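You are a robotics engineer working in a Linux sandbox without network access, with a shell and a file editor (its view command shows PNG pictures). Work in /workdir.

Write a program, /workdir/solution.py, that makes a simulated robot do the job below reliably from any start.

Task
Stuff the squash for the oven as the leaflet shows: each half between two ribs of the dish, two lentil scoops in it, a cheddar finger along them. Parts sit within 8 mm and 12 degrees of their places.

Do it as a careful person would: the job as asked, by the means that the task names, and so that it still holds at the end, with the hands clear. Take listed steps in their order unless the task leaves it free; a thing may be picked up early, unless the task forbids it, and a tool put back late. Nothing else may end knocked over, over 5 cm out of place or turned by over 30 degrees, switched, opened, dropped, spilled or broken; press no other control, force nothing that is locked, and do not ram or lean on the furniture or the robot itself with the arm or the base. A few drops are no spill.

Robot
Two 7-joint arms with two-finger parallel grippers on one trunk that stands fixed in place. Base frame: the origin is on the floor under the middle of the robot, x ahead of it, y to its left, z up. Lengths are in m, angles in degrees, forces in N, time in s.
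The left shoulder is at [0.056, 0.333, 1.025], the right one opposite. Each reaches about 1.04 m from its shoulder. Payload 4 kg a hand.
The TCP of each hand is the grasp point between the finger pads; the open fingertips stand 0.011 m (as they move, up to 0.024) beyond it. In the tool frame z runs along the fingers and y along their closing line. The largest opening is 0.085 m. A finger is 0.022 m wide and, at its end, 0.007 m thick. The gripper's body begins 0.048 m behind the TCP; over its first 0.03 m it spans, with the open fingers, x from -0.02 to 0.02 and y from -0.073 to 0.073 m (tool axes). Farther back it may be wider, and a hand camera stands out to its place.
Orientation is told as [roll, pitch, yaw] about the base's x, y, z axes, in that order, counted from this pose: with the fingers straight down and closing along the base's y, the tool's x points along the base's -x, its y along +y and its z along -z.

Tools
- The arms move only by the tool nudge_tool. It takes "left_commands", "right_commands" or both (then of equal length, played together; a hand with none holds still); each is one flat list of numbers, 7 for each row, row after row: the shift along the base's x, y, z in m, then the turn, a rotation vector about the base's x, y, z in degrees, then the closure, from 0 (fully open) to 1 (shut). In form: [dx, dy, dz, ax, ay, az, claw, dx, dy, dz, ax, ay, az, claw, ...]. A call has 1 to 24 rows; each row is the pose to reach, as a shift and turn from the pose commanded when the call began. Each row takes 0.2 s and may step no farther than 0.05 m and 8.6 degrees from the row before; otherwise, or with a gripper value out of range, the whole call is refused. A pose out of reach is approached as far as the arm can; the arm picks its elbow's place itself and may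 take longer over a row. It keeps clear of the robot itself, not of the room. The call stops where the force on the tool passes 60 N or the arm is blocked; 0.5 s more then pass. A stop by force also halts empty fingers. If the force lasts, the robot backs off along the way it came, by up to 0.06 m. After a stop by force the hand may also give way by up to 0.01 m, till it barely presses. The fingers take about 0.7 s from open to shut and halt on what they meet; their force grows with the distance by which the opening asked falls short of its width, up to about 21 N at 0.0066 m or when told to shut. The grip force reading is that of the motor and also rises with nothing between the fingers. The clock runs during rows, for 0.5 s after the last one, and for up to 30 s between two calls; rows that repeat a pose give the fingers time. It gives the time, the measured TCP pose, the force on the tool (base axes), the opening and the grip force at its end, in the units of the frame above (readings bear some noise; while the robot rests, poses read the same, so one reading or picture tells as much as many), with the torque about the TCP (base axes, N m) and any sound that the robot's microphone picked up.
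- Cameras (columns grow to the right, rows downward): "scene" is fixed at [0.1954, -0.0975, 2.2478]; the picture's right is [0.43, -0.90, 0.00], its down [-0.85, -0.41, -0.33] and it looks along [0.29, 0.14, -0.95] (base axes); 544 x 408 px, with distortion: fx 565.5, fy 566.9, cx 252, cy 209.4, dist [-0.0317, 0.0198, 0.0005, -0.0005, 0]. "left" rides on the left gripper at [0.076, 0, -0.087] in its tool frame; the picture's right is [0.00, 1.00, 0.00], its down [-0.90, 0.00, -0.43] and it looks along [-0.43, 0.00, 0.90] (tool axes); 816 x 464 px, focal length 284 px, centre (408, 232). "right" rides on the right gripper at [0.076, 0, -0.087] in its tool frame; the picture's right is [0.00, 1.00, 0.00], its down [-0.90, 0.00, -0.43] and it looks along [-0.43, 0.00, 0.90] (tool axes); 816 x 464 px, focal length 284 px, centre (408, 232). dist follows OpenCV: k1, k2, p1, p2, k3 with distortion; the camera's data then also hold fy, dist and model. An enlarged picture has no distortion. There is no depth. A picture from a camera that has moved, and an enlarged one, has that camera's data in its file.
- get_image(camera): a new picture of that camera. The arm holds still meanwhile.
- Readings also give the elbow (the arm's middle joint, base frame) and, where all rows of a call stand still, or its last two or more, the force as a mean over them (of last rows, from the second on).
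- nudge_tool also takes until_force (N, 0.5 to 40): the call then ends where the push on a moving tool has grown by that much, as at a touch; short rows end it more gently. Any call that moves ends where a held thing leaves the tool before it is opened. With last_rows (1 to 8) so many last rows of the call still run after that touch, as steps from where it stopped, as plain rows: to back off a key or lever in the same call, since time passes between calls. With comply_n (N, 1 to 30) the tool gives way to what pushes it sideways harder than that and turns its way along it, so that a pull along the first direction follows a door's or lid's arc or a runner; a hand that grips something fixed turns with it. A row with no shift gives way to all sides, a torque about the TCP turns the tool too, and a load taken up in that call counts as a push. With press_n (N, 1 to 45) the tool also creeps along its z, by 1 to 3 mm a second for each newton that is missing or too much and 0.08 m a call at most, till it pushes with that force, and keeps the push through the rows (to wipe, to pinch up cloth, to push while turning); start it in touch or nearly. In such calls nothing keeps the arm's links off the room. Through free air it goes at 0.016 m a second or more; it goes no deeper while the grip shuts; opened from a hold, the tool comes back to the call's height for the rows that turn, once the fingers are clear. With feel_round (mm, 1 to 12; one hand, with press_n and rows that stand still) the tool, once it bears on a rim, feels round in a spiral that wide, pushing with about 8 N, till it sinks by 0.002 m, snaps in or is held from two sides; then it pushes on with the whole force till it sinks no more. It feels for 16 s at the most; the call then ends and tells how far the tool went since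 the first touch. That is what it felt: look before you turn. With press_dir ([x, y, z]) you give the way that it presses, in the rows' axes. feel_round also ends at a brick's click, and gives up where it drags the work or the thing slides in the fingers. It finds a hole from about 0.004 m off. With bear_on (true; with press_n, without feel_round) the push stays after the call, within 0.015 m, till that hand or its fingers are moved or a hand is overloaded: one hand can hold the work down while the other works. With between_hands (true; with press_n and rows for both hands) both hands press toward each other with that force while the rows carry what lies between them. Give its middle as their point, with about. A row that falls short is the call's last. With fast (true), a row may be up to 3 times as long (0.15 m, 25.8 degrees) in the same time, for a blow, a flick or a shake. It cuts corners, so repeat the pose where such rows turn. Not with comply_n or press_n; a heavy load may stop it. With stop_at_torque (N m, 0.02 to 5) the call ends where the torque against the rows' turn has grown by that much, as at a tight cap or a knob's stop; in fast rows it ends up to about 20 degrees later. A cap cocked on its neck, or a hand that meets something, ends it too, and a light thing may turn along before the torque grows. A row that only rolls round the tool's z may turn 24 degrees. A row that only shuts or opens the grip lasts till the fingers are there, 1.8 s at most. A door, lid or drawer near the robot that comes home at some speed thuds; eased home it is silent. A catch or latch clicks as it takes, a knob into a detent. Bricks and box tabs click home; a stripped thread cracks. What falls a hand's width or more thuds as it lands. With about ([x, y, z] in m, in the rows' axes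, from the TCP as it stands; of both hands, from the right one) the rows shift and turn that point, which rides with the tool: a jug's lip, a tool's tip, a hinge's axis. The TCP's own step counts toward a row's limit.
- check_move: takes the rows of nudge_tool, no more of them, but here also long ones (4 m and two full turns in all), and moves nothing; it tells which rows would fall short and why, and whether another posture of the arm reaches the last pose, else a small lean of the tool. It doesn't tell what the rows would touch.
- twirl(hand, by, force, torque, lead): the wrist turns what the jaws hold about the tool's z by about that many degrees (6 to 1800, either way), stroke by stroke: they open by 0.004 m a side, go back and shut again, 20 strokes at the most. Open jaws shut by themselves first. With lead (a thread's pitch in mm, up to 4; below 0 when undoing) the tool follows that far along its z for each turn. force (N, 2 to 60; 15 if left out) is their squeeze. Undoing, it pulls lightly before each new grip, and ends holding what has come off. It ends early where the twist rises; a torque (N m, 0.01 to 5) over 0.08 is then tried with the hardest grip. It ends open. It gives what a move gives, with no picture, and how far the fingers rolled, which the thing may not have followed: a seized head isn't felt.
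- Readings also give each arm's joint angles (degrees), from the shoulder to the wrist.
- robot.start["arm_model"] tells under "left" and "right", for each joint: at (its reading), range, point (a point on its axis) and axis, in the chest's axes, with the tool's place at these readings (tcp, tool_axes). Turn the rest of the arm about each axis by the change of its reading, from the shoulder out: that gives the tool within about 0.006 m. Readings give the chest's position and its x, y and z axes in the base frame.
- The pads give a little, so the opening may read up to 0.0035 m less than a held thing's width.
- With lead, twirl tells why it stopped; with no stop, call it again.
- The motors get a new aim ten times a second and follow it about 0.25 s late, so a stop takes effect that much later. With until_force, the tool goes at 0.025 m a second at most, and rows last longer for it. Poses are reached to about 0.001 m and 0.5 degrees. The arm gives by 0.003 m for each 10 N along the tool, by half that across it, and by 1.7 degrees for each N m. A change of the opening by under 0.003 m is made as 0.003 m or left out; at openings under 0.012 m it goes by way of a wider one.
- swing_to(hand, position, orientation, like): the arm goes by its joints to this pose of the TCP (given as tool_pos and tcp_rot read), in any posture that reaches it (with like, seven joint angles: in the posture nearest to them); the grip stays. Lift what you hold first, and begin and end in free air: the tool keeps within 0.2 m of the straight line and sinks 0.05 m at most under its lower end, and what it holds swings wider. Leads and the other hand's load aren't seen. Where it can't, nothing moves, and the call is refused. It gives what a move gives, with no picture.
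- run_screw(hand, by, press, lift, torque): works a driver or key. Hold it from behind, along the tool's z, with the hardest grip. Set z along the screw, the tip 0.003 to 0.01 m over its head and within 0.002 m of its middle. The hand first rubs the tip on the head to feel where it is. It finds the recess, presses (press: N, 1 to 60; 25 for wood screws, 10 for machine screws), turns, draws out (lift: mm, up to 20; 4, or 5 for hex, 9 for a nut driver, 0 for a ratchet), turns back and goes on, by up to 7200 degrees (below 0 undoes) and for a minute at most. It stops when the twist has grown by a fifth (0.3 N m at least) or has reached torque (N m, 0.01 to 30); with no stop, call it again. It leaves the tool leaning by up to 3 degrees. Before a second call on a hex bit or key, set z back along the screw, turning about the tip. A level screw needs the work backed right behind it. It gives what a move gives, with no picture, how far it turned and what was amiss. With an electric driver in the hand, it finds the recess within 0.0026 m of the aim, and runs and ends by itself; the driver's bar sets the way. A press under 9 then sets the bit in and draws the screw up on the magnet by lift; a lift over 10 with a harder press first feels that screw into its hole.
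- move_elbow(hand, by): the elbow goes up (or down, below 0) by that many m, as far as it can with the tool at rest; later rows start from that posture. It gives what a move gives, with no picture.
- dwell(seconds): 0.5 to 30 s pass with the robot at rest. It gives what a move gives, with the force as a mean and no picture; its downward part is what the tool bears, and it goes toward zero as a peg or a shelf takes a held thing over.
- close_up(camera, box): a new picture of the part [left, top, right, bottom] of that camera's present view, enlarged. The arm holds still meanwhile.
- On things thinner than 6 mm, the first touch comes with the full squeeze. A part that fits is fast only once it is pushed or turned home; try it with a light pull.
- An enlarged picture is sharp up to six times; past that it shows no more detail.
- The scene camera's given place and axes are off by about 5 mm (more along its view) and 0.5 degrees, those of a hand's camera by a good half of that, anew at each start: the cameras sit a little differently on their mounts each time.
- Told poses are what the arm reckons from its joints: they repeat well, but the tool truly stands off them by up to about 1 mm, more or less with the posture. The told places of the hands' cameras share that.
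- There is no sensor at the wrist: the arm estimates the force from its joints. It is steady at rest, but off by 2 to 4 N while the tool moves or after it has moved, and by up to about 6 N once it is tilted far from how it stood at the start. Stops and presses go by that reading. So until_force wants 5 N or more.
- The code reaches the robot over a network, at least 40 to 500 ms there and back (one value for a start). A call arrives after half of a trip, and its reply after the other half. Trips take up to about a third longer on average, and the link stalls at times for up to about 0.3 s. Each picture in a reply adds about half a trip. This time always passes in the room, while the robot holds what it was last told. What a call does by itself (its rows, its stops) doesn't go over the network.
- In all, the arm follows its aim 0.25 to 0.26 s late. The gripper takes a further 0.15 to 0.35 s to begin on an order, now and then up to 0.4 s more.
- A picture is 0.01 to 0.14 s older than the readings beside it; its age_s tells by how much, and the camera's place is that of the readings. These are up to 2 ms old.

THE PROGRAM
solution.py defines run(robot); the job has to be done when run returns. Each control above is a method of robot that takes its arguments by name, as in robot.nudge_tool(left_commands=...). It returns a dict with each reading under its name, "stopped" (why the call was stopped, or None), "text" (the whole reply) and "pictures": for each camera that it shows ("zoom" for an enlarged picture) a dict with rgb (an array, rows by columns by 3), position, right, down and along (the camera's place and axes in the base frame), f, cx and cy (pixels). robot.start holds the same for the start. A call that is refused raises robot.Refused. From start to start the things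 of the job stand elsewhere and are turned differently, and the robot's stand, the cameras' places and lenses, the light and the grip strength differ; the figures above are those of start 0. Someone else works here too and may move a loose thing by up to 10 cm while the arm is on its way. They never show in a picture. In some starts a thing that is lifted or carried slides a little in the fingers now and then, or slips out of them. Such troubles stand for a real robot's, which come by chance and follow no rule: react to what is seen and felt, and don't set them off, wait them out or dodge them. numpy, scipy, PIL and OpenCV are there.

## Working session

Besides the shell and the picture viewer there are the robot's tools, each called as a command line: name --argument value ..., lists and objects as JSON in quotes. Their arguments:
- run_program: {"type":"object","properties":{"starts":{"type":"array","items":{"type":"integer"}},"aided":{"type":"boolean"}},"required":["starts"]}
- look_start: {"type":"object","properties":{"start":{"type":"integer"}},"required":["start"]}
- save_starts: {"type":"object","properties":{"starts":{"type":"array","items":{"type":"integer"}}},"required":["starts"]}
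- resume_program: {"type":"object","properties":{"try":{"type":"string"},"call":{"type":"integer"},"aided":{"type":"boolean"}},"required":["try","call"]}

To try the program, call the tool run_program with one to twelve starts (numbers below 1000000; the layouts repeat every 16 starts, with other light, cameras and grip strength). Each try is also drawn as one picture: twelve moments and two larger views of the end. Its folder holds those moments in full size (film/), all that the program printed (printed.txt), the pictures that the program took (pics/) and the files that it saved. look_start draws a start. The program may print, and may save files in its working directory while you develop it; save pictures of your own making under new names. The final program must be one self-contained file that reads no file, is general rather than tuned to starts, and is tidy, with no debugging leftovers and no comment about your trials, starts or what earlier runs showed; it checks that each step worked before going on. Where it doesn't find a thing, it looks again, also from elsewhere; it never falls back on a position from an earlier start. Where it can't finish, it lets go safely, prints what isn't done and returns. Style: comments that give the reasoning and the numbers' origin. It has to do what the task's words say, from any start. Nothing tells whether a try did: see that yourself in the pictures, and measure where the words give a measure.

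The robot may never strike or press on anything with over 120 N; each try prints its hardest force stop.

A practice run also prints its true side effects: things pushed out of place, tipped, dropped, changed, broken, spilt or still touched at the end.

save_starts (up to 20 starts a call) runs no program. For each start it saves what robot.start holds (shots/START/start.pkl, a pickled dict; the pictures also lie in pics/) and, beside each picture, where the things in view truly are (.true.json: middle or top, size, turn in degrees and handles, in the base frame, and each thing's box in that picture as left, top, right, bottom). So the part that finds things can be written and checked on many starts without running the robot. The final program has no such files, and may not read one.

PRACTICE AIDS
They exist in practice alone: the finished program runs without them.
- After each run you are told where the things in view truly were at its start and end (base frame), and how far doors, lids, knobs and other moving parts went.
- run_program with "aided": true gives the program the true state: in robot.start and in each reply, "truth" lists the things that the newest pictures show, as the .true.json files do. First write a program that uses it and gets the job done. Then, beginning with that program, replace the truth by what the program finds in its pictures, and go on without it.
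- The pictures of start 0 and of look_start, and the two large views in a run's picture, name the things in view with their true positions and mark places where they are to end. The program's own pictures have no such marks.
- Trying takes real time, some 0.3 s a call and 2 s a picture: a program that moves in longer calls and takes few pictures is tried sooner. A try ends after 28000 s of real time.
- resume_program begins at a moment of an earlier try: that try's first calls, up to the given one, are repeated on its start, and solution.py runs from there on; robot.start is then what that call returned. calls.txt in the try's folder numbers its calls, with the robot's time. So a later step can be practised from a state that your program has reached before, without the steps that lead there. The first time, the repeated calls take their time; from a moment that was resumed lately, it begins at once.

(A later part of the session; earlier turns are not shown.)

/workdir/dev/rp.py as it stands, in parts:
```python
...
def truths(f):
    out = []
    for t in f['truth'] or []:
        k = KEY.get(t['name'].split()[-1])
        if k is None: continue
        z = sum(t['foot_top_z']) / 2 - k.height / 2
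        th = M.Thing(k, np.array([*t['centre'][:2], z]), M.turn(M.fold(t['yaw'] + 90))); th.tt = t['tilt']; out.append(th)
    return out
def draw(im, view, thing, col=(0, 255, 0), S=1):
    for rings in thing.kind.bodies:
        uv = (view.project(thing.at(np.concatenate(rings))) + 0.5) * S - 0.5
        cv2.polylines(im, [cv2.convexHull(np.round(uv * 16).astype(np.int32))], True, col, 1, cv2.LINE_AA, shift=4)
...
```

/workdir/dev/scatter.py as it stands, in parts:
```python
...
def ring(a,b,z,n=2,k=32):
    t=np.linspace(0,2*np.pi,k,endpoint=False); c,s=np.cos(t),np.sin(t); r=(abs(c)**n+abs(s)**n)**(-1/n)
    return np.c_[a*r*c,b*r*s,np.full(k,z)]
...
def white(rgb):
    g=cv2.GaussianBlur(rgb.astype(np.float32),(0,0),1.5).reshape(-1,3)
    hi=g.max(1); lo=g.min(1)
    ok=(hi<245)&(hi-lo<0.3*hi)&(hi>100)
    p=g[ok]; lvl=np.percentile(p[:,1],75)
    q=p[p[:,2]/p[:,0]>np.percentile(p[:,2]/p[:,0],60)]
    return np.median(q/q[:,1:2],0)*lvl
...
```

View /tmp/a.png

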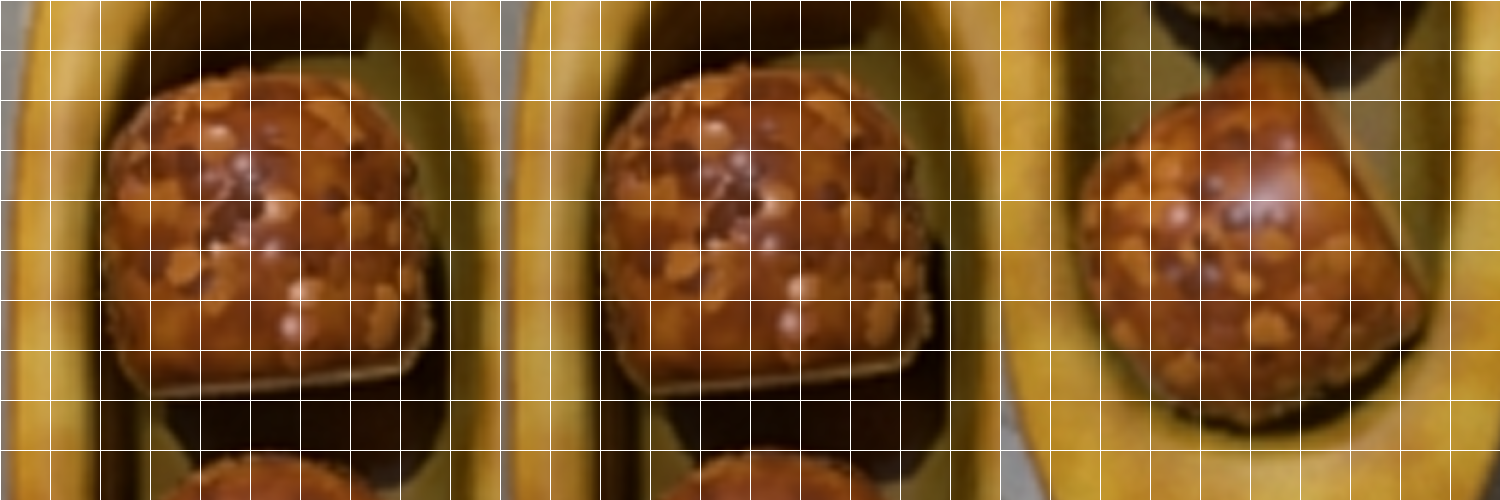

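```bash
cd /workdir; cp dev/main.py dev/main_v2b.py; cat > dev/main.py <<'E'
"""Stuff three squash halves in the leaflet's order: the halves go between the ribs of the
dish, then two lentil scoops into each, then a cheddar finger along each pair.

Everything is found with the hand cameras. A colour map per kind of thing gives rough places,
and the outline of a small 3-D model is then drawn onto the picture's edges. Each part is looked
at before it is gripped, while it is held over its place, and after it is let go. Whenever a
look disagrees with the plan, the whole board is surveyed anew and the work goes on from what
is really there. A part that lies askew is first laid on the free board, right way up.

Lengths are in m and angles in degrees, in the base frame unless told otherwise.
"""
from dataclasses import dataclass, replace
from itertools import combinations, product

import cv2
import numpy as np
from scipy.spatial.transform import Rotation as Rot

UP = np.array([0.0, 0.0, 1.0])


def turn(degrees, axis='z'):
    return Rot.from_euler(axis, degrees, degrees=True)


def fold(degrees):
    """The angle within +-90: every thing here looks the same after half a turn."""
    return (degrees + 90) % 180 - 90


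def ramp(value, low, high):
    """A soft threshold that goes from 0 at low to 1 at high."""
    return np.clip((value - low) / (high - low), 0, 1)


# ------------------------------------------------------------------------------- the things

def oval(a, b, z, power=2.0):
    """A level ring with half axes a and b; a power over 2 makes its ends blunter."""
    t = np.linspace(0, 2 * np.pi, 48, endpoint=False)
    r = (abs(np.cos(t)) ** power + abs(np.sin(t)) ** power) ** (-1 / power)
    return np.c_[a * r * np.cos(t), b * r * np.sin(t), np.full(len(t), z)]


def oblong(a, b, z, corner):
    """A level ring with half sides a and b and rounded corners."""
    t = np.radians([90 * quarter + d for quarter in range(4) for d in (1, 23, 45, 67, 89)])
    c, s = np.cos(t), np.sin(t)
    return np.c_[np.sign(c) * (a - corner) + corner * c, np.sign(s) * (b - corner) + corner * s,
                 np.full(len(t), z)]


@dataclass(eq=False)
class Kind:
    """A kind of thing. Heights count from its underside."""
    name: str
    bodies: list            # convex bodies, each a list of rings with the widest one first
    height: float = 0.0
    footprint: tuple = ()   # half length, half width, corner radius
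    hollow: tuple = ()      # the same for the room inside it, and the height of its floor
    count: int = 0          # how many the leaflet calls for
    seat: float = 0.0       # its underside above the board, once it is in its place
    width: float = 0.0      # between the pads
    waist: float = 0.0      # the height at which the pads bear on it
    low: float = 0.0        # the height down to which the fingers reach
    leans: tuple = ()       # leans of the fingers from the vertical, the best first
    rolls: tuple = ()       # how it may lie after a fall: turns about its x

    def __post_init__(self):
        self.bodies = [np.concatenate(rings) - self.height / 2 * UP for rings in self.bodies[:]] \
            if not self.bodies else self.bodies


E
python3 - <<'E'
s=open('/workdir/dev/main.py').read()
s=s[:s.index("    def __post_init__")]
s+='''    def __post_init__(self):
        self.ring = self.bodies[0][0] - self.height / 2 * UP
        self.clouds = [np.concatenate(rings) - self.height / 2 * UP for rings in self.bodies]


# The sizes are measured in the hand cameras' pictures, the widths with the gripper. In its
# place each thing has its x pointing away from the robot.
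DISH = Kind('dish', [[oblong(0.0845, 0.1355, 0.026, 0.017)]], 0.026,
            footprint=(0.085, 0.137, 0.018), hollow=(0.077, 0.129, 0.010, 0.005))
# A half is gripped at its rim, with the fingers ending above the 6 mm ribs. A lean of 30 makes
# the hand's camera look straight down and keeps the wrist within reach at the far slot.
HALF = Kind('squash half',
            [[oval(a, b, z, 2.7) for a, b, z in ((0.0615, 0.027, 0.031), (0.0615, 0.0272, 0.022),
                                                 (0.053, 0.019, 0.010), (0.042, 0.011, 0))]], 0.031,
            footprint=(0.0625, 0.028, 0.026), hollow=(0.038, 0.018, 0.017, 0.014), count=3, seat=0.005,
            width=0.056, waist=0.0255, low=0.012, leans=(30, 38, 20), rolls=(0, 25, -25, 55, -55))
# A scoop is a dome on a flat base.
SCOOP = Kind('lentil scoop',
             [[oval(r, r, z) for r, z in ((0.0162, 0.013), (0.0132, 0), (0.0152, 0.003), (0.016, 0.007),
                                          (0.0157, 0.018), (0.0144, 0.022), (0.0115, 0.0253), (0.008, 0.027))]],
             0.027, footprint=(0.016, 0.016, 0.016), count=6, seat=0.017,
             width=0.0307, waist=0.0135, low=0.004, leans=(30, 38, 20), rolls=(45, 90, 135))
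# The cheddar is so flat that only steep fingers get a good part of their pads onto it.
CHEDDAR = Kind('cheddar finger', [[oblong(0.0348, 0.0138, z, 0.001) for z in (0.010, 0)]], 0.010,
               footprint=(0.035, 0.014, 0.001), count=3, seat=0.044,
               width=0.0283, waist=0.005, low=0.0012, leans=(10, 18, 26, 34), rolls=(0, 45, -45, 90))
# The two pads of the open gripper in the tool frame, by which a hand's camera is calibrated.
PADS = Kind('pads', [[oblong(0.011, 0.0188, side * y, 0.003)[:, [0, 2, 1]] + [0, 0, 0.011 - 0.0188]
                      for y in (0.0425, 0.0445)] for side in (1, -1)])

PARTS = (HALF, SCOOP, CHEDDAR)    # in the leaflet's order
SLOTS = (-0.0825, 0.0, 0.0825)    # the middles between the pairs of ribs, along the dish
SCOOP_SPOTS = (-0.018, 0.017)     # along a half: side by side in its hollow, 3 mm apart
ASKEW = 9                         # a tilt or turn from here on is put right; the task allows 12


@dataclass(eq=False)
class Thing:
    """A thing, or a place for one. pos is its middle."""
    kind: Kind
    pos: np.ndarray
    rot: Rot
    seen: float = 0.0       # the share of its outline that was in view
    match: float = 0.0      # the share of that which lay on an edge of the right colour
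    slant: float = np.inf   # of the steepest view of it (see View.slant)

    @property
    def yaw(self):
        x = self.rot.apply([1, 0, 0])
        return fold(np.degrees(np.arctan2(x[1], x[0])))

    @property
    def tilt(self):
        return np.degrees(np.arccos(np.clip(self.rot.apply(UP)[2], -1, 1)))

    @property
    def points(self):
        return self.at(self.kind.clouds[0])

    @property
    def top(self):
        return self.points[:, 2].max()

    @property
    def bottom(self):
        return self.pos[2] - self.kind.height / 2 if self.kind is DISH else self.points[:, 2].min()

    def at(self, points):
        return self.pos + self.rot.apply(points)

    def local(self, points):
        return turn(-self.yaw).apply(points - self.pos)

    def off(self, other):
        return np.linalg.norm((self.pos - other.pos)[:2])

    def outside(self, points, shape=None):
        """How far the points lie outside its footprint, seen from above."""
        a, b, corner = shape or self.kind.footprint
        q = abs(self.local(points)[..., :2]) - [a - corner, b - corner]
        return np.linalg.norm(np.maximum(q, 0), axis=-1) + np.minimum(q.max(-1), 0) - corner

    def room(self, points):
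        """The least clearance of the points. Heights are known best, so they count threefold."""
        beside = self.outside(points)
        if self.kind.hollow and self.tilt < ASKEW:
            *shape, floor = self.kind.hollow
            within = np.minimum(-self.outside(points, shape), 3 * (points[:, 2] - self.bottom - floor))
            beside = np.maximum(beside, within)
        return np.maximum(beside, 3 * (points[:, 2] - self.top)).min()


# ------------------------------------------------------------------------------ the gripper

FULL_OPENING = 0.085
CAMERA = np.array([0.076, 0, -0.087])                # its told place in the tool frame
DOWN = Rot.from_matrix(np.diag([-1.0, 1.0, -1.0]))   # the tool's axes at roll = pitch = yaw = 0


def attitude(heading, lean):
    """The fingers point down and, by lean, toward the heading; the camera is on that side."""
    return turn(heading + 180) * turn(lean, 'y') * DOWN


def finger_tip(gap):
    """How far the tips stand beyond the TCP: they swing on links, from the told 0.011 to 0.024."""
    return 0.011 + np.sqrt(0.0575 ** 2 - (0.037 - (FULL_OPENING - gap) / 2) ** 2) - 0.044


def gripper_blocks(gap):
    """Convex blocks round the pads, links and palm, from the told sizes and the camera's view."""
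    g, t = gap / 2, finger_tip(gap)
    pad = [(0.011, g, t), (0.011, g + 0.007, t), (0.011, g, t - 0.038), (0.011, g + 0.013, t - 0.038),
           (0.008, g + 0.011, t - 0.008)]
    link = [(0.019, g + 0.001, t - 0.046), (0.012, g + 0.02, t - 0.036), (0.018, g + 0.04, t - 0.066),
            (0.02, 0.07, -0.085), (0.02, 0.008, -0.085)]
    palm = [(0.022, 0, -0.054), (0.022, 0.035, -0.054), (0.038, 0, -0.08), (0.038, 0.045, -0.08)]
    return [np.array([(sx * x, sy * y, z) for x, y, z in block for sx in (1, -1)])
            for block in (pad, link, palm) for sy in (1, -1)]


def gripper_points(*gaps):
    """Points on the fingers at these openings, and round the camera, to check clearances with."""
    fingers = [a + share * (b - a) for gap in gaps for block in gripper_blocks(gap)[:4]
               for a, b in combinations(block, 2) for share in (0, 0.25, 0.5, 0.75, 1)]
    return np.unique(np.round(fingers + [CAMERA + [0.02, y, 0] for y in (-0.03, 0.03)], 5), axis=0)


# ----------------------------------------------------------------------------------- seeing

def white_of(rgb):
    """The colour of the white tablecloth: of the bright, greyish pixels it is the bluest."""
    px = cv2.GaussianBlur(rgb.astype(np.float32), (0, 0), 1.5).reshape(-1, 3)
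    high, low = px.max(1), px.min(1)
    px = px[(high < 245) & (high > 100) & (low > 0.7 * high)]
    if len(px) < 500:
        return np.full(3, 190.0)
    blue = px[:, 2] / px[:, 1]
    cloth = px[(blue >= np.percentile(blue, 70)) & (px[:, 1] >= np.percentile(px[:, 1], 30))]
    return np.median(cloth / cloth[:, 1:2], 0) * np.percentile(px[:, 1], 75)


class View:
    """A picture with its camera, and for each kind a map of how well the colour suits it."""

    def __init__(self, picture, origin, white, blocks=()):
        self.origin = origin
        self.axes = np.array([picture['right'], picture['down'], picture['along']], float)
        self.f = picture['f']
        self.centre = np.array([picture['cx'], picture['cy']]) - 0.5
        self.rgb = cv2.GaussianBlur(picture['rgb'].astype(np.float32), (0, 0), 0.9) / np.float32(white)
        # With the cloth as white, the parts differ in hue (0 red, 1 yellow) and in richness:
        # lentils are red-brown and richer than the walnut, squash is rich yellow, cheddar pale
        # yellow, and the dish is a slightly green grey. The limits lie between their colours.
        r, g, b = np.moveaxis(self.rgb, -1, 0)
        chroma = r - b
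        hue = (g - b + 0.03) / np.maximum(chroma, 0.02)
        rich = chroma + chroma / np.maximum(r, 0.02)
        coloured, yellow = ramp(chroma, 0.10, 0.20), ramp(hue, 0.52, 0.60)
        pale = ramp(rich, 0.42, 0.52) * ramp(rich, 1.15, 0.95)
        cheese = ramp(chroma, 0.09, 0.16) * ramp(hue + 0.3 * rich, 0.89, 0.99) * pale
        greenish = ramp(1 - (r + b) / (2 * g + 0.001), -0.025, 0.02)
        self.maps = {
            HALF: coloured * yellow * ramp(hue, 0.95, 0.87) * ramp(rich, 0.85, 1.1),
            SCOOP: coloured * (1 - yellow) * ramp(hue, 0.22, 0.30) * ramp(rich - 3 * hue, -0.8, -0.55),
            # The blurred edge of a half is pale yellow too, but thin.
            CHEDDAR: cv2.morphologyEx(cheese, cv2.MORPH_OPEN, np.ones((3, 3), np.uint8)),
            DISH: greenish * ramp(g, 0.3, 0.45) * ramp(chroma, 0.3, 0.2),
            PADS: ramp(chroma, 0.2, 0.12) * ramp(g, 0.42, 0.28),
        }
        self.clear = np.ones(r.shape, np.float32)   # 0 where the gripper hides the room
        for block in blocks:
            cv2.fillConvexPoly(self.clear, cv2.convexHull(self.project(block).astype(np.int32)), 0)

    def slant(self, thing):
        """The tangent of the ray's angle from the vertical: the sideways error per error in height."""
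        ray = thing.pos - self.origin
        return np.linalg.norm(ray[:2]) / max(-ray[2], 0.001)

    def depth(self, points):
        return np.maximum((points - self.origin) @ self.axes[2], 0.005)

    def project(self, points):
        return self.centre + self.f * ((points - self.origin) @ self.axes[:2].T) / self.depth(points)[..., None]

    def plan(self, image, middle, extent, cell):
        """The image redrawn as a ground plan at the height of middle, with the x and y of its cells."""
        xs, ys = (m + np.arange(-e, e, cell) for m, e in zip(middle, extent))
        grid = np.stack(np.meshgrid(xs, ys, [middle[2]], indexing='ij'), -1)[:, :, 0]
        return sample(image, self.project(grid)), xs, ys

    def grain(self, scoop):
        """The contrast on a scoop's top at the scale of a lentil (1 to 3 mm)."""
        patch = self.plan(self.rgb[..., 1], scoop.pos + 0.012 * UP, (0.009, 0.009), 0.0005)[0]
        return np.median(abs(patch - cv2.GaussianBlur(patch, (0, 0), 2.5))) / (patch.mean() + 1e-6)


def sample(image, uv):
    uv = uv.astype(np.float32)
    return cv2.remap(image, uv[..., 0], uv[..., 1], cv2.INTER_LINEAR)


def outline(view, points, count=90):
    """Evenly spread spots on a convex body's outline, with their outward normals in the picture."""
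    uv = view.project(points)
    loop = cv2.convexHull(uv.astype(np.float32), returnPoints=False).ravel()
    loop = np.r_[loop, loop[0]]
    steps = np.diff(uv[loop], axis=0)
    lengths = np.linalg.norm(steps, axis=1) + 1e-9
    way = np.r_[0, np.cumsum(lengths)]
    marks = (np.arange(count) + 0.5) * way[-1] / count
    side = np.searchsorted(way, marks) - 1
    share = ((marks - way[side]) / lengths[side])[:, None]
    spots = points[loop[side]] * (1 - share) + points[loop[side + 1]] * share
    return spots, steps[side][:, ::-1] * [1, -1] / lengths[side, None]


def edges(view, kind, points, reach):
    """Seek the true edge across the outline, within reach: where the kind's colour ends and the
    picture changes most sharply. Gives for each spot its place, the direction that moves it
    outward, how far out the edge lies, how sure that is, whether it is in view, and a pixel's size.
    """
    spots, normals = outline(view, points)
    pixel = view.depth(spots) / view.f
    span = np.clip(reach / pixel.mean(), 2, 40)
    offsets = np.arange(-int(2 * span) - 6, int(2 * span) + 7) * 0.5   # half pixels, 3 px to spare
    middle = len(offsets) // 2
    uv = view.project(spots)[:, None] + offsets[:, None] * normals[:, None]
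    own, rgb, clear = sample(view.maps[kind], uv), sample(view.rgb, uv), sample(view.clear, uv)
    step = (own[:, :-12] + own[:, 2:-10] - own[:, 10:-2] - own[:, 12:]) / 2 * clear[:, :-12] * clear[:, 12:]
    sharp = np.linalg.norm(rgb[:, 5:-7] - rgb[:, 7:-5], axis=2)
    offsets = offsets[6:-6]
    score = np.maximum(step, 0) * sharp * np.exp(-0.5 * (offsets / span) ** 2)
    best = score.argmax(1)
    near = (abs(offsets - offsets[best, None]) < 1.1) * score ** 2
    miss = (near @ offsets) / (near.sum(1) + 1e-12) * pixel
    weight = ramp(step[np.arange(len(best)), best], 0.15, 0.6)
    ray = (uv[:, middle] - view.centre) / view.f
    push = np.c_[normals, -(normals * ray).sum(1)] @ view.axes
    return spots, push, miss, weight, clear[:, middle - 6:middle + 7].min(1) > 0.5, pixel


def fit(start, views, height=0.0003, tilt=0.1, spin=30, reach=0.008):
    """Move a thing until its outline lies on the edges in these views, by robust least squares.
    height, tilt and spin tell how far it may well be from the start; by default it lies level.
    """
    thing = replace(start)
    stiffness = 1 / np.r_[0.03, 0.03, height, np.radians([tilt, tilt, spin])] ** 2
    for reach in np.geomspace(reach, 0.002, 6):
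        found = [edges(view, thing.kind, thing.at(cloud), reach) for view in views for cloud in thing.kind.clouds]
        spots, push, miss, weight, visible, pixel = (np.concatenate(part) for part in zip(*found))
        rows = np.c_[push, np.cross(spots - thing.pos, push)]
        moved = np.r_[thing.pos - start.pos, (thing.rot * start.rot.inv()).as_rotvec()]
        change = np.zeros(6)
        for _ in range(3):
            w = weight / (1 + ((miss - rows @ change) / (0.35 * reach)) ** 2) / (2 * pixel) ** 2
            change = np.linalg.solve((rows.T * w) @ rows + np.diag(stiffness), (rows.T * w) @ miss - stiffness * moved)
        thing.pos, thing.rot = thing.pos + change[:3], Rot.from_rotvec(change[3:]) * thing.rot
    on_edge = weight * (abs(miss - rows @ change) < 0.001 + 0.7 * pixel)   # the models are good to 1 mm
    thing.seen, thing.match = visible.mean(), on_edge[visible].sum() / max(visible.sum(), 1)
    thing.slant = min(view.slant(thing) for view in views)
    return thing


def fit_freely(start, views):
    """The fit for a thing that may lie at any height and tilt."""
    return fit(fit(start, views, height=0.02, tilt=20, reach=0.015), views, height=0.02, tilt=20)


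def candidates(view, kind, middle, extent, yaws, cell=0.002):
    """Rough places for a level thing at the height of middle: where a ground plan has the kind's
    colour in a band just inside its widest ring, but not in a band just outside."""
    plan, xs, ys = view.plan(view.maps[kind] * view.clear, middle + kind.ring[0, 2] * UP, extent, cell)
    radius = int(np.linalg.norm(kind.ring[:, :2], axis=1).max() / cell) + 6
    disc = cv2.getStructuringElement(cv2.MORPH_ELLIPSE, (9, 9))
    scores = []
    for yaw in yaws:
        body = np.zeros((2 * radius + 1,) * 2, np.uint8)
        corners = turn(yaw).apply(kind.ring)[:, 1::-1] / cell + radius
        cv2.fillConvexPoly(body, np.round(corners * 16).astype(np.int32), 1, shift=4)
        inner, outer = body - cv2.erode(body, disc), cv2.dilate(body, disc) - body
        template = np.float32(inner / inner.sum() - outer / outer.sum())
        scores.append(cv2.filter2D(plan, -1, template, borderType=cv2.BORDER_CONSTANT))
    best, which = np.max(scores, 0), np.argmax(scores, 0)
    found = []
    while best.max() > 0.35 and len(found) < 12:   # a third of the band lets half-hidden things pass
        i, j = np.unravel_index(best.argmax(), best.shape)
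        found.append(Thing(kind, np.array([xs[i], ys[j], middle[2]]), turn(yaws[which[i, j]])))
        cv2.circle(best, (int(j), int(i)), int(1.5 * min(kind.footprint[:2]) / cell), 0, -1)
    return found


def distinct(things):
    """The things without those that repeat an earlier one."""
    kept = []
    for thing in things:
        if not any(other.kind is thing.kind and other.outside(thing.pos) < 0.004 for other in kept):
            kept.append(thing)
    return kept


class Scene:
    """What is known of the board and the things on it."""

    def __init__(self):
        self.level, self.levels = 0.76, []   # the board's top: a table's usual height until it is measured
        self.dish = None
        self.area = None                     # the dish as first seen: it marks the middle of the board
        self.things = []

    def locate_dish(self, view):
        found = [fit(self.dish, [view], height=0.01)] if self.dish else []
        if not found or found[0].match < 0.75:
            # Sought over all of the table that the arms reach.
            middle = np.array([0.66, view.origin[1], self.level + DISH.height / 2])
            guesses = candidates(view, DISH, middle, [0.26, 0.5], np.arange(-90, 90, 4))
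            found += [fit(guess, [view], height=0.01, reach=0.012) for guess in guesses[:3]]
        found = [dish for dish in found if dish.match > 0.55 and dish.seen > 0.3 and abs(dish.bottom - self.level) < 0.03]
        if not found:
            return False
        dish = max(found, key=lambda dish: dish.match * dish.seen)
        if self.dish is None:
            self.area, self.level = dish, dish.bottom
        dish.pos[2] = self.level + DISH.height / 2
        if self.dish and (dish.off(self.dish) > 0.005 or abs(fold(dish.yaw - self.dish.yaw)) > 3):
            swing = turn(fold(dish.yaw - self.dish.yaw))   # it was moved, and all that is in it too
            for thing in filter(self.in_dish, self.things):
                thing.pos, thing.rot = dish.pos + swing.apply(thing.pos - self.dish.pos), swing * thing.rot
        self.dish = dish
        return True

    def in_dish(self, thing):
        return self.dish.outside(thing.pos) < 0

    def of(self, kind):
        return [thing for thing in self.things if thing.kind is kind]

    def covered(self, thing):
        return thing.kind is SCOOP and any(
            cheddar.outside(thing.pos) < 0.008 and cheddar.top > thing.top for cheddar in self.of(CHEDDAR))

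    def resting(self, kind, spot, yaw, inside):
        """A thing that lies level at this spot, on the board or on its seat in the dish."""
        return Thing(kind, np.r_[spot[:2], self.level + inside * kind.seat + kind.height / 2], turn(yaw))

    def fit_level(self, guess, views):
        return fit(self.resting(guess.kind, guess.pos, guess.yaw, self.in_dish(guess)), views)

    def possible(self, thing):
        """Between the table, 0.01 under the board, and the top of a stuffed half."""
        return -0.02 < thing.bottom - self.level < 0.07

    def refine(self, guess, view):
        """The pose from one view. A free fit suits anything a little better, so it pays 0.2."""
        level = self.fit_level(guess, [view])
        if level.match > (0.55 if guess.kind is SCOOP else 0.8):   # shadow hides a scoop's edge in a half
            return level
        free = fit_freely(guess, [view])
        free.match -= 0.2
        return free if free.match > level.match and self.possible(free) else level

    def examine(self, guess, views):
        """The pose from several views, tried from each way that the thing may have fallen."""
        kind = guess.kind
        views = sorted(views, key=lambda view: view.slant(guess))[:4]
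        views = views[:1] + [view for view in views[1:] if view.slant(guess) < 0.8]
        best = self.fit_level(guess, views)
        if best.match < 0.92:
            yaws = range(0, 360, 60) if kind is SCOOP else [guess.yaw]
            starts = [replace(guess, rot=turn(yaw) * turn(roll, 'x')) for yaw in yaws for roll in kind.rolls]
            free = max((fit_freely(start, views) for start in starts), key=lambda thing: thing.match)
            if free.match > best.match + 0.1 and self.possible(free):
                best = free
        if self.upside_down(best, views[0]):
            best.rot = best.rot * turn(180, 'x')
        return best

    @staticmethod
    def upside_down(thing, view):
        """A scoop has much the same outline either way up, but no lentils show on its base."""
        return thing.kind is SCOOP and thing.tilt < 30 and view.grain(thing) < 0.02

    def guesses(self, kind, view):
        """Candidates on the 0.24 x 0.8 board and 0.1 round it, and in the dish."""
        yaws = [0] if kind is SCOOP else np.arange(-90, 90, 10)
        for inside, spot, extent in ((False, self.area.pos - [0.025, 0, 0], [0.195, 0.52]),
                                     (True, self.dish.pos, [0.18, 0.18])):
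            for guess in candidates(view, kind, self.resting(kind, spot, 0, inside).pos, extent, yaws):
                if self.in_dish(guess) == inside and view.slant(guess) < 1:
                    yield guess

    def update(self, view):
        """Take in a view. It overrules what is known of a thing only where it shows it about as steeply."""
        found = [self.refine(guess, view) for kind in PARTS for guess in self.guesses(kind, view)]
        kept, found = [], [thing for thing in found if thing.match > 0.55 and thing.seen > 0.45]
        for thing in self.things:
            if self.covered(thing) or view.slant(thing) > np.clip(thing.slant, 0.35, 0.6):
                kept.append(thing)
                continue
            again = self.refine(thing, view)
            if again.seen < 0.45:
                kept.append(thing)
            elif again.match > 0.4:
                found.append(again)
        self.things = distinct(kept + sorted(found, key=lambda thing: -thing.match))

    def search(self, kind, views):
        """Try harder for a missing part: it may lie on its edge or lean on something."""
        for view in views:
            for guess in self.guesses(kind, view):
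                if len(self.of(kind)) < kind.count and all(t.outside(guess.pos) > 0.004 for t in self.of(kind)):
                    thing = self.examine(guess, views)
                    if thing.match > 0.55 and thing.seen > 0.45:
                        self.things = distinct(self.things + [thing])

    def places(self, kind):
        """Where this kind belongs. The filling goes by the halves as they really lie."""
        seats = [self.resting(HALF, self.dish.at([0, y, 0]), self.dish.yaw, True) for y in SLOTS]
        if kind is HALF:
            return seats
        halves = [self.occupant(seat) or seat for seat in seats]
        return [self.resting(kind, half.at([x, 0, 0]), half.yaw, True)
                for half in halves for x in (SCOOP_SPOTS if kind is SCOOP else (0,))]

    def occupant(self, place):
        """The part that sits well in this place: the task's 8 mm less the error of a look."""
        for thing in self.of(place.kind):
            aligned = thing.kind is SCOOP or abs(fold(thing.yaw - place.yaw)) < ASKEW
            if aligned and thing.tilt < ASKEW and thing.off(place) < (0.007 if thing.kind is SCOOP else 0.006):
                return thing
        return None

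    def open_places(self, kind):
        return [place for place in self.places(kind) if self.occupant(place) is None]

    def stage(self):
        """The first kind in the leaflet's order that isn't all in place."""
        return next((kind for kind in PARTS if self.open_places(kind)), None)

    def room(self, points, obstacles):
        """The least clearance from the obstacles and from the leaflet, whose foot stands 0.12
        behind the middle of the dish and which leans back by more than 30 degrees."""
        behind = 0.115 + 0.6 * (points[:, 2] - self.level) - self.area.local(points)[:, 0]
        points = points[points[:, 2] < max(points[:, 2].min() + 0.01, self.level + 0.09)]
        return min([behind.min()] + [obstacle.room(points) for obstacle in obstacles])


# ----------------------------------------------------------------------------------- moving

class Hand:
    """One arm with its gripper and camera. Moves tell whether they arrived."""

    def __init__(self, robot, side):
        self.robot, self.side, self.reply = robot, side, robot.start
        self.sign = 1 if side == 'left' else -1
        self.opening, self.resting = FULL_OPENING, False
        self.mount, self.white = CAMERA, None

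    def reading(self, name):
        return self.reply[f'{self.side}_{name}']

    @property
    def pos(self):
        return np.array(self.reading('tool_pos'), float)

    @property
    def rot(self):
        return Rot.from_euler('xyz', self.reading('tcp_rot'), degrees=True) * DOWN

    def play(self, poses, **options):
        for first in range(0, len(poses), 24):
            part = poses[first:first + 24]
            here, back = self.pos, self.rot.inv()
            rows = [float(value) for pos, rot in part for value in
                    (*(pos - here), *(rot * back).as_rotvec(degrees=True), 1 - self.opening / FULL_OPENING)]
            try:
                self.reply = self.robot.nudge_tool(**{f'{self.side}_commands': rows}, **options)
            except self.robot.Refused as refusal:
                print(f'The {self.side} arm refused a move: {refusal}')
                return False
            pos, rot = part[-1]
            if (self.reply['stopped'] or np.linalg.norm(pos - self.pos) > 0.005
                    or np.degrees((rot * self.rot.inv()).magnitude()) > 3):
                return False
        return True

    def move(self, *waypoints, step=0.035, **options):
        """Straight lines in rows well within the allowed 0.05 and 8.6 degrees, and one to settle."""
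        self.resting = False
        poses = [(self.pos, self.rot)]
        for pos, rot in waypoints:
            start, start_rot = poses[-1]
            shift, swing = np.asarray(pos) - start, (rot * start_rot.inv()).as_rotvec()
            count = int(np.ceil(max(np.linalg.norm(shift) / step, np.degrees(np.linalg.norm(swing)) / 5.5)))
            poses += [(start + shift * i / count, Rot.from_rotvec(swing * i / count) * start_rot)
                      for i in range(1, count + 1)]
        return self.play(poses[1:] + poses[-1:], **options)

    def rise(self, height, step=0.02):
        return self.pos[2] > height - 0.002 or self.move((np.r_[self.pos[:2], height], self.rot), step=step)

    def travel(self, pos, rot, height, opening=None):
        """Up to the height, across and down. The fingers change only once they are clear."""
        if not self.rise(height):
            return False
        self.opening = opening or self.opening
        return self.move((np.r_[pos[:2], max(pos[2], height)], rot), (pos, rot))

    def lower(self, pos, rot):
        """Straight down, ending at a touch (8 N, twice the reading's error). Gives the way left."""
        if np.linalg.norm((pos - self.pos)[:2]) > 0.002:
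            self.move((np.r_[pos[:2], max(pos[2], self.pos[2])], rot), step=0.01)
        self.move((pos, rot), step=0.005, until_force=8)
        return np.linalg.norm(pos - self.pos)

    def grip(self, opening):
        self.opening = min(opening, FULL_OPENING)
        return self.play([(self.pos, self.rot)] * 3)

    def holds(self):
        return self.reading('finger_force') > 0.8 and self.reading('finger_gap') > self.opening + 0.0004

    def take_hold(self, width):
        """Grip gently: 0.0066 under the width gives 21 N, so 0.0027 gives about 8. With less
        than 0.002 the gripper doesn't hold steady, so then it opens and tries narrower."""
        wide, ask = self.opening, width - 0.0027
        for _ in range(4):
            self.grip(ask)
            gap = self.reading('finger_gap')
            if self.holds() and gap > ask + 0.0017:
                return True
            self.grip(wide)
            ask = gap - 0.0025
        return False

    def reaches(self, pos, rot):
        """By the arm model the wrist is 0.3095 behind the TCP, on 0.734 of arm from the shoulder."""
        return np.linalg.norm(pos - rot.apply([0, 0, 0.3095]) - [0.06, self.sign * 0.333, 1.025]) < 0.72

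    def flip(self):
        """Half a turn, toward the middle of the last joint's range. The camera is then on the
        far side, where leaning the fingers outward makes it look straight down."""
        axis = self.robot.start['arm_model'][self.side]['axis'][6]
        quarter = turn(-90 * np.copysign(1, self.reading('joint angles')[6] * axis[2]))
        self.move((self.pos, quarter * self.rot), (self.pos, quarter * quarter * self.rot))

    def rest(self):
        """Out to its own side, clear of the other arm, and unwound if its joints have drifted."""
        if self.resting:
            return
        pos, rot = np.array([0.5, self.sign * 0.55, 1.05]), attitude(0, 10)
        if not self.travel(pos, rot, 0.95, FULL_OPENING) or max(np.abs(self.reading('joint angles')[:5:2])) > 90:
            try:
                self.reply = self.robot.swing_to(
                    hand=self.side, position=pos.tolist(), like=[0, 30, 0, 90, 0, 50, 0],
                    orientation=(rot * DOWN.inv()).as_euler('xyz', degrees=True).tolist())
            except self.robot.Refused as refusal:
                print(f'The {self.side} arm refused to unwind: {refusal}')
        self.resting = True

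    def picture(self):
        return self.robot.get_image(camera=self.side)['pictures'][self.side]

    def view(self, picture, masked=True):
        gap = min(self.reading('finger_gap'), FULL_OPENING)
        blocks = [self.pos + self.rot.apply(block) for block in gripper_blocks(gap)]
        return View(picture, self.pos + self.rot.apply(self.mount), self.white, blocks if masked else ())

    def look(self):
        return self.view(self.picture())

    def calibrate(self):
        """The camera sits some mm off its told place; where it sees the open pads tells by how much."""
        picture = self.picture()
        self.white = white_of(picture['rgb'])
        view, pos, rot = self.view(picture, masked=False), self.pos, self.rot
        guesses = [Thing(PADS, pos + rot.apply([x, 0, z]), rot) for x in (-0.004, 0.004) for z in (-0.008, 0, 0.008)]
        pads = max((fit(guess, [view], height=0.03, spin=0.1) for guess in guesses), key=lambda thing: thing.match)
        pads = fit(pads, [view], height=0.03, spin=0.1, reach=0.002)
        error = rot.inv().apply(pads.pos - pos)
        if pads.match < 0.55 or np.linalg.norm(error) > 0.02:
            return False
        self.mount = self.mount - error
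        return True


# --------------------------------------------------------------------------------- the work

LEANS = (-10, 0, 10, 20, 30, 38, 55)   # all at which palm and camera stay clear of the board
LET_GO = 0.009                         # how much wider the fingers open; more would hit a neighbour
ROUNDS = 30                            # surveys at most; four are needed when nothing goes amiss


@dataclass
class Grasp:
    hand: Hand
    heading: float
    lean: float
    end_lean: float       # the lean that brings the thing nearest to upright
    offset: np.ndarray    # the thing's middle in the tool frame
    width: float
    opening: float
    direct: bool          # whether the part can go straight to its place in this grasp

    def pose(self, pos, heading=None):
        rot = attitude(self.heading if heading is None else heading, self.lean)
        return pos - rot.apply(self.offset), rot


class Cook:
    def __init__(self, robot):
        self.left, self.right = Hand(robot, 'left'), Hand(robot, 'right')
        self.hand = self.left
        self.scene = Scene()
        self.missed = []   # things with the grasp that failed on them, to try another next time

    @property
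    def safe_height(self):
        """For the TCP: the fingertips then clear a stuffed half, 0.054 high, by 0.02."""
        return self.scene.level + 0.10

    def use(self, hand):
        """Only one arm is over the board at a time."""
        (self.right if hand is self.left else self.left).rest()
        self.hand = hand
        return hand

    def prepare(self):
        for hand in (self.right, self.left):
            hand.flip()
        for hand in (self.right, self.left):
            self.use(hand)
            # From here the camera sees the cloth and the dish, and the pads against the floor.
            for x, y in ((0.44, 0.0), (0.41, -0.06), (0.48, 0.05)):
                hand.travel(np.array([x, hand.sign * y, 1.05]), attitude(0, 30), self.safe_height)
                if hand.calibrate():
                    break

    def look_down(self, hand, spot, height):
        """A view from right above the spot; at this lean the camera is 0.045 ahead of the TCP."""
        pos = np.r_[spot[0] - 0.06, spot[1], self.scene.level + height]
        self.use(hand).travel(pos, attitude(0, 18), self.safe_height, FULL_OPENING)
        return hand.look()

    def dish_views(self):
        """Ever farther views in which to seek the dish."""
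        yield self.look_down(self.hand, self.scene.dish.pos, 0.16) if self.scene.dish else self.hand.look()
        for y in (0.05, -0.05, -0.3, 0.3):
            yield self.look_down(self.left if y > 0 else self.right, [0.62, y], 0.3)

    def survey(self, again):
        """Find the dish and every part anew; the second time in a row, from other points."""
        scene = self.scene
        overview = next((view for view in self.dish_views() if scene.locate_dish(view)), None)
        if overview is None:
            return False
        scene.things = [thing for thing in scene.things if scene.in_dish(thing)]
        views = [overview]
        for hand in sorted((self.left, self.right), key=lambda hand: hand is not self.hand):
            for y, height in ((0.17, 0.15), (0.29, 0.15), (0.41, 0.15)) if again else ((0.25, 0.23),):
                views.append(self.look_down(hand, scene.area.pos + [0, hand.sign * y, 0], height))
                scene.update(views[-1])
        if again or any(scene.in_dish(thing) for thing in scene.things):
            slots = []
            for seat in scene.places(HALF)[::-self.hand.sign]:
                slots.append(self.look_down(self.hand, seat.pos, 0.10))
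                scene.update(slots[-1])
            scene.things = distinct([scene.examine(thing, slots) if scene.in_dish(thing) and not scene.covered(thing)
                                     else thing for thing in scene.things])
            views = slots + views
        if scene.stage():
            scene.search(scene.stage(), views)
        return True

    def misses(self, thing):
        return [grasp for other, grasp in self.missed if other.kind is thing.kind and other.off(thing) < 0.01]

    def next_job(self, kind):
        """A part and its place (None: the board). Strays in the dish come first, then the parts
        nearest to it, so that none is carried over another. They fill the dish from the far
        end; the cheddar, which lies on both sides, goes to the slots in the order it lies in."""
        scene = self.scene

        def across(thing):
            return scene.dish.local(thing.pos)[1]

        placed = [scene.occupant(place) for place in scene.places(kind)]
        loose = [thing for thing in scene.of(kind) if thing not in placed]
        places = sorted(scene.open_places(kind), key=across)
        free = sorted((thing for thing in loose if len(self.misses(thing)) < 4),
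                      key=lambda thing: 0.2 * len(self.misses(thing)) - thing.match)[:len(places)]
        for thing in sorted(free, key=lambda thing: scene.dish.outside(thing.pos)):
            clear = [place for place in places
                     if all(other.outside(place.points).min() > 0 for other in loose if other is not thing)]
            if scene.in_dish(thing):
                return thing, min(clear, key=thing.off, default=None)
            if kind is CHEDDAR and clear == places:
                return thing, places[sorted(free, key=across).index(thing)]
            if clear:
                return thing, max(clear, key=lambda p: (round(abs(across(p) - across(thing)), 2), p.pos[0]))
        return None

    def ways(self, thing):
        """The headings and leans in which a thing can be gripped, with the lean that stands it
        up, the width to grip and a cost. A cheddar on its edge is turned over by its ends."""
        kind, askew = thing.kind, thing.tilt > ASKEW
        step = {HALF: 180, SCOOP: 15, CHEDDAR: 90}[kind]
        for heading in np.arange(-180, 181, step) + (0 if kind is SCOOP else thing.yaw):
            if abs(heading) > 105:   # farther round, the wrist would be beyond the thing
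                continue
            usual = not askew and (kind is SCOOP or abs(fold(heading - thing.yaw)) < 45)
            width = kind.width if usual else np.ptp(turn(-heading).apply(thing.points)[:, 1])
            up = turn(-heading).apply(thing.rot.apply(UP))
            pitch = np.degrees(np.arctan2(up[0], up[2])) if askew else 0
            for lean in sorted({*kind.leans, *LEANS}):
                end_lean = np.clip(lean + pitch, LEANS[0], LEANS[-1])
                tilt_left = np.degrees(np.arccos(np.clip(turn(lean - end_lean, 'y').apply(up)[2], -1, 1)))
                direct = usual and lean in kind.leans
                cost = abs(heading) / 90 + (0.6 * kind.leans.index(lean) if direct else 3 + tilt_left / 15)
                yield heading, lean, end_lean, width, direct, cost

    def plan(self, thing, place):
        """The cheapest grasp. The costs rank what is given up first when room is tight: heading,
        then lean, opening and depth of grip, and last the 0.004 of clearance for the fingers."""
        scene, kind = self.scene, thing.kind
        obstacles = [scene.dish] + [other for other in scene.things if other is not thing and other.off(thing) < 0.15]
        waist = thing.at((kind.waist - kind.height / 2) * UP)
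        lowest, top = max(thing.bottom, scene.level) + kind.low, thing.top
        missed, options = self.misses(thing), []
        for heading, lean, end_lean, width, direct, base in self.ways(thing):
            # The waist comes to lie 0.002 behind the pads' middle line, as deep as lowest allows.
            sine, cosine = np.sin(np.radians(lean)), np.cos(np.radians(lean))
            depth = (waist[2] - lowest - 0.011 * abs(sine) + 0.002 * sine) / cosine
            back = attitude(heading, lean).inv()
            for hand, spare, lift in product((self.left, self.right), (0.014, 0.009, 0.006), np.arange(0, 0.025, 0.003)):
                if lowest + lift > top - 0.0035 or width + spare > FULL_OPENING:
                    continue
                offset = [-0.002, 0, finger_tip(width) - depth] + back.apply(thing.pos - waist - lift * UP)
                cost = (base + 200 * lift + 150 * (0.014 - spare) + 0.3 * (heading * hand.sign > 0)
                        + 10 * max(0, -hand.sign * (thing.pos[1] - scene.area.pos[1])) + 0.2 * (hand is not self.hand)
                        + sum(0.7 for old in missed if old and old.hand is hand and abs(old.heading - heading) < 20))
                options.append((cost, Grasp(hand, heading, lean, end_lean, offset, width, width + spare,
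                                            direct and place is not None)))
        best, least, shapes = None, np.inf, {}
        for cost, grasp in sorted(options, key=lambda option: option[0]):
            if cost >= least:
                break
            pos, rot = grasp.pose(thing.pos)
            if not grasp.hand.reaches(pos, rot) or grasp.direct and not grasp.hand.reaches(*grasp.pose(place.pos, place.yaw)):
                continue
            if grasp.opening not in shapes:
                shapes[grasp.opening] = gripper_points(grasp.opening)
            room = scene.room(pos + rot.apply(shapes[grasp.opening]), obstacles)
            cost += 1000 * max(0, 0.004 - room)
            if room > -0.003 and cost < least:   # the footprints are drawn about that much too large
                best, least = grasp, cost
        return best

    def inspect(self, thing):
        """Look at a part from above, and from three sides too unless it plainly lies flat on the
        board. Gives it as it is now (None if it has gone) and the view from above."""
        scene = self.scene
        hand = self.hand if scene.in_dish(thing) else self.left if thing.pos[1] > scene.area.pos[1] else self.right
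        above = self.look_down(hand, thing.pos, 0.10)
        scene.update(above)
        thing = min((other for other in scene.of(thing.kind) if other.off(thing) < 0.025), key=thing.off, default=None)
        if thing and (scene.in_dish(thing) or thing.match < 0.9 or scene.upside_down(thing, above)):
            sides = [self.look_down(hand, thing.pos + [x, y, 0], 0.10) for x, y in ((0, 0.08), (-0.07, 0), (0, -0.08))]
            scene.things.remove(thing)
            thing = scene.examine(thing, [above] + sides)
            scene.things.append(thing)
        return thing, above

    def pick(self, thing, place):
        """Grip a part. Gives the grasp and the part as it was gripped, or None."""
        scene = self.scene
        thing, above = self.inspect(thing)
        if thing is None:
            return None
        grasp = self.plan(thing, place)
        self.missed.append((thing, grasp))
        if grasp is None:
            return None
        # A last look with the fingers 0.012 over all that is near, in case it has just been moved.
        hand, (pos, rot) = self.use(grasp.hand), grasp.pose(thing.pos)
        tops = [other.top for other in scene.things + [scene.dish] if other.outside(thing.pos) < 0.045]
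        tips = (pos + rot.apply(gripper_points(grasp.width)))[:, 2].min()
        pos = pos + (max(tops) + 0.012 - tips) * UP
        if not hand.travel(pos, rot, max(self.safe_height, pos[2]), grasp.opening):
            return None
        near = hand.look()
        close, both = fit(thing, [near]), fit(thing, [above, near], height=0.01)
        if close.match < 0.4 or close.off(thing) > 0.008:
            return None
        if thing.tilt < 1 and abs(thing.bottom - scene.level) < 0.002 and abs(both.bottom - scene.level) < 0.005:
            scene.levels.append(both.bottom - 0.0005)   # each part on the board tells its height anew
            scene.level = np.median(scene.levels)
            close.pos[2] = scene.level + thing.kind.height / 2
        if thing.kind is not SCOOP:
            grasp.heading += fold(close.yaw - thing.yaw)
        if hand.lower(*grasp.pose(close.pos)) > (0.003 if grasp.direct else 0.006) or not hand.take_hold(grasp.width):
            return None
        scene.things.remove(thing)
        self.missed.pop()
        return grasp, close

    def sight(self, place, view):
        """Find what a held part is to go on, in the same view as the part: errors then cancel."""
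        if place.kind is HALF:
            return self.scene.locate_dish(view)
        half = min(self.scene.of(HALF), key=place.off)
        again = fit(half, [view])
        if again.match > 0.6:
            half.pos, half.rot = again.pos, again.rot
        return again.match > 0.6

    def deliver(self, grasp, held, place):
        """Carry a part (held is its pose in the tool frame) to its place, and let it down there."""
        scene, hand, kind = self.scene, grasp.hand, held.kind
        pos, rot = grasp.pose(place.pos, place.yaw)
        height = hand.pos[2]
        if not hand.move((np.r_[pos[:2], height], rot), step=0.025):
            return False
        fingers, floor = gripper_points(grasp.width, grasp.width + LET_GO), 0
        for lowered in (False, True):
            view = hand.look()
            if not (hand.holds() and (self.sight(place, view) or lowered)):
                return False
            place = min(scene.places(kind), key=place.off)
            # It may have slid in the fingers. Too little of a scoop shows to tell its height.
            expected = Thing(kind, hand.pos + hand.rot.apply(held.pos), hand.rot * held.rot)
            seen, slid = fit(expected, [view]), fit(expected, [view], height=0.01)
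            if kind is not SCOOP and slid.pos[2] < seen.pos[2] - 0.003:
                seen = slid
            if seen.match > 0.4:   # sideways, the pads centre it better than a picture does
                held = Thing(kind, hand.rot.inv().apply(seen.pos - hand.pos) * [1, 0, 1], hand.rot.inv() * seen.rot)
            rot = hand.rot if kind is SCOOP else turn(fold(place.yaw - replace(held, rot=hand.rot * held.rot).yaw)) * hand.rot
            pos = place.pos + 0.001 * UP - rot.apply(held.pos)
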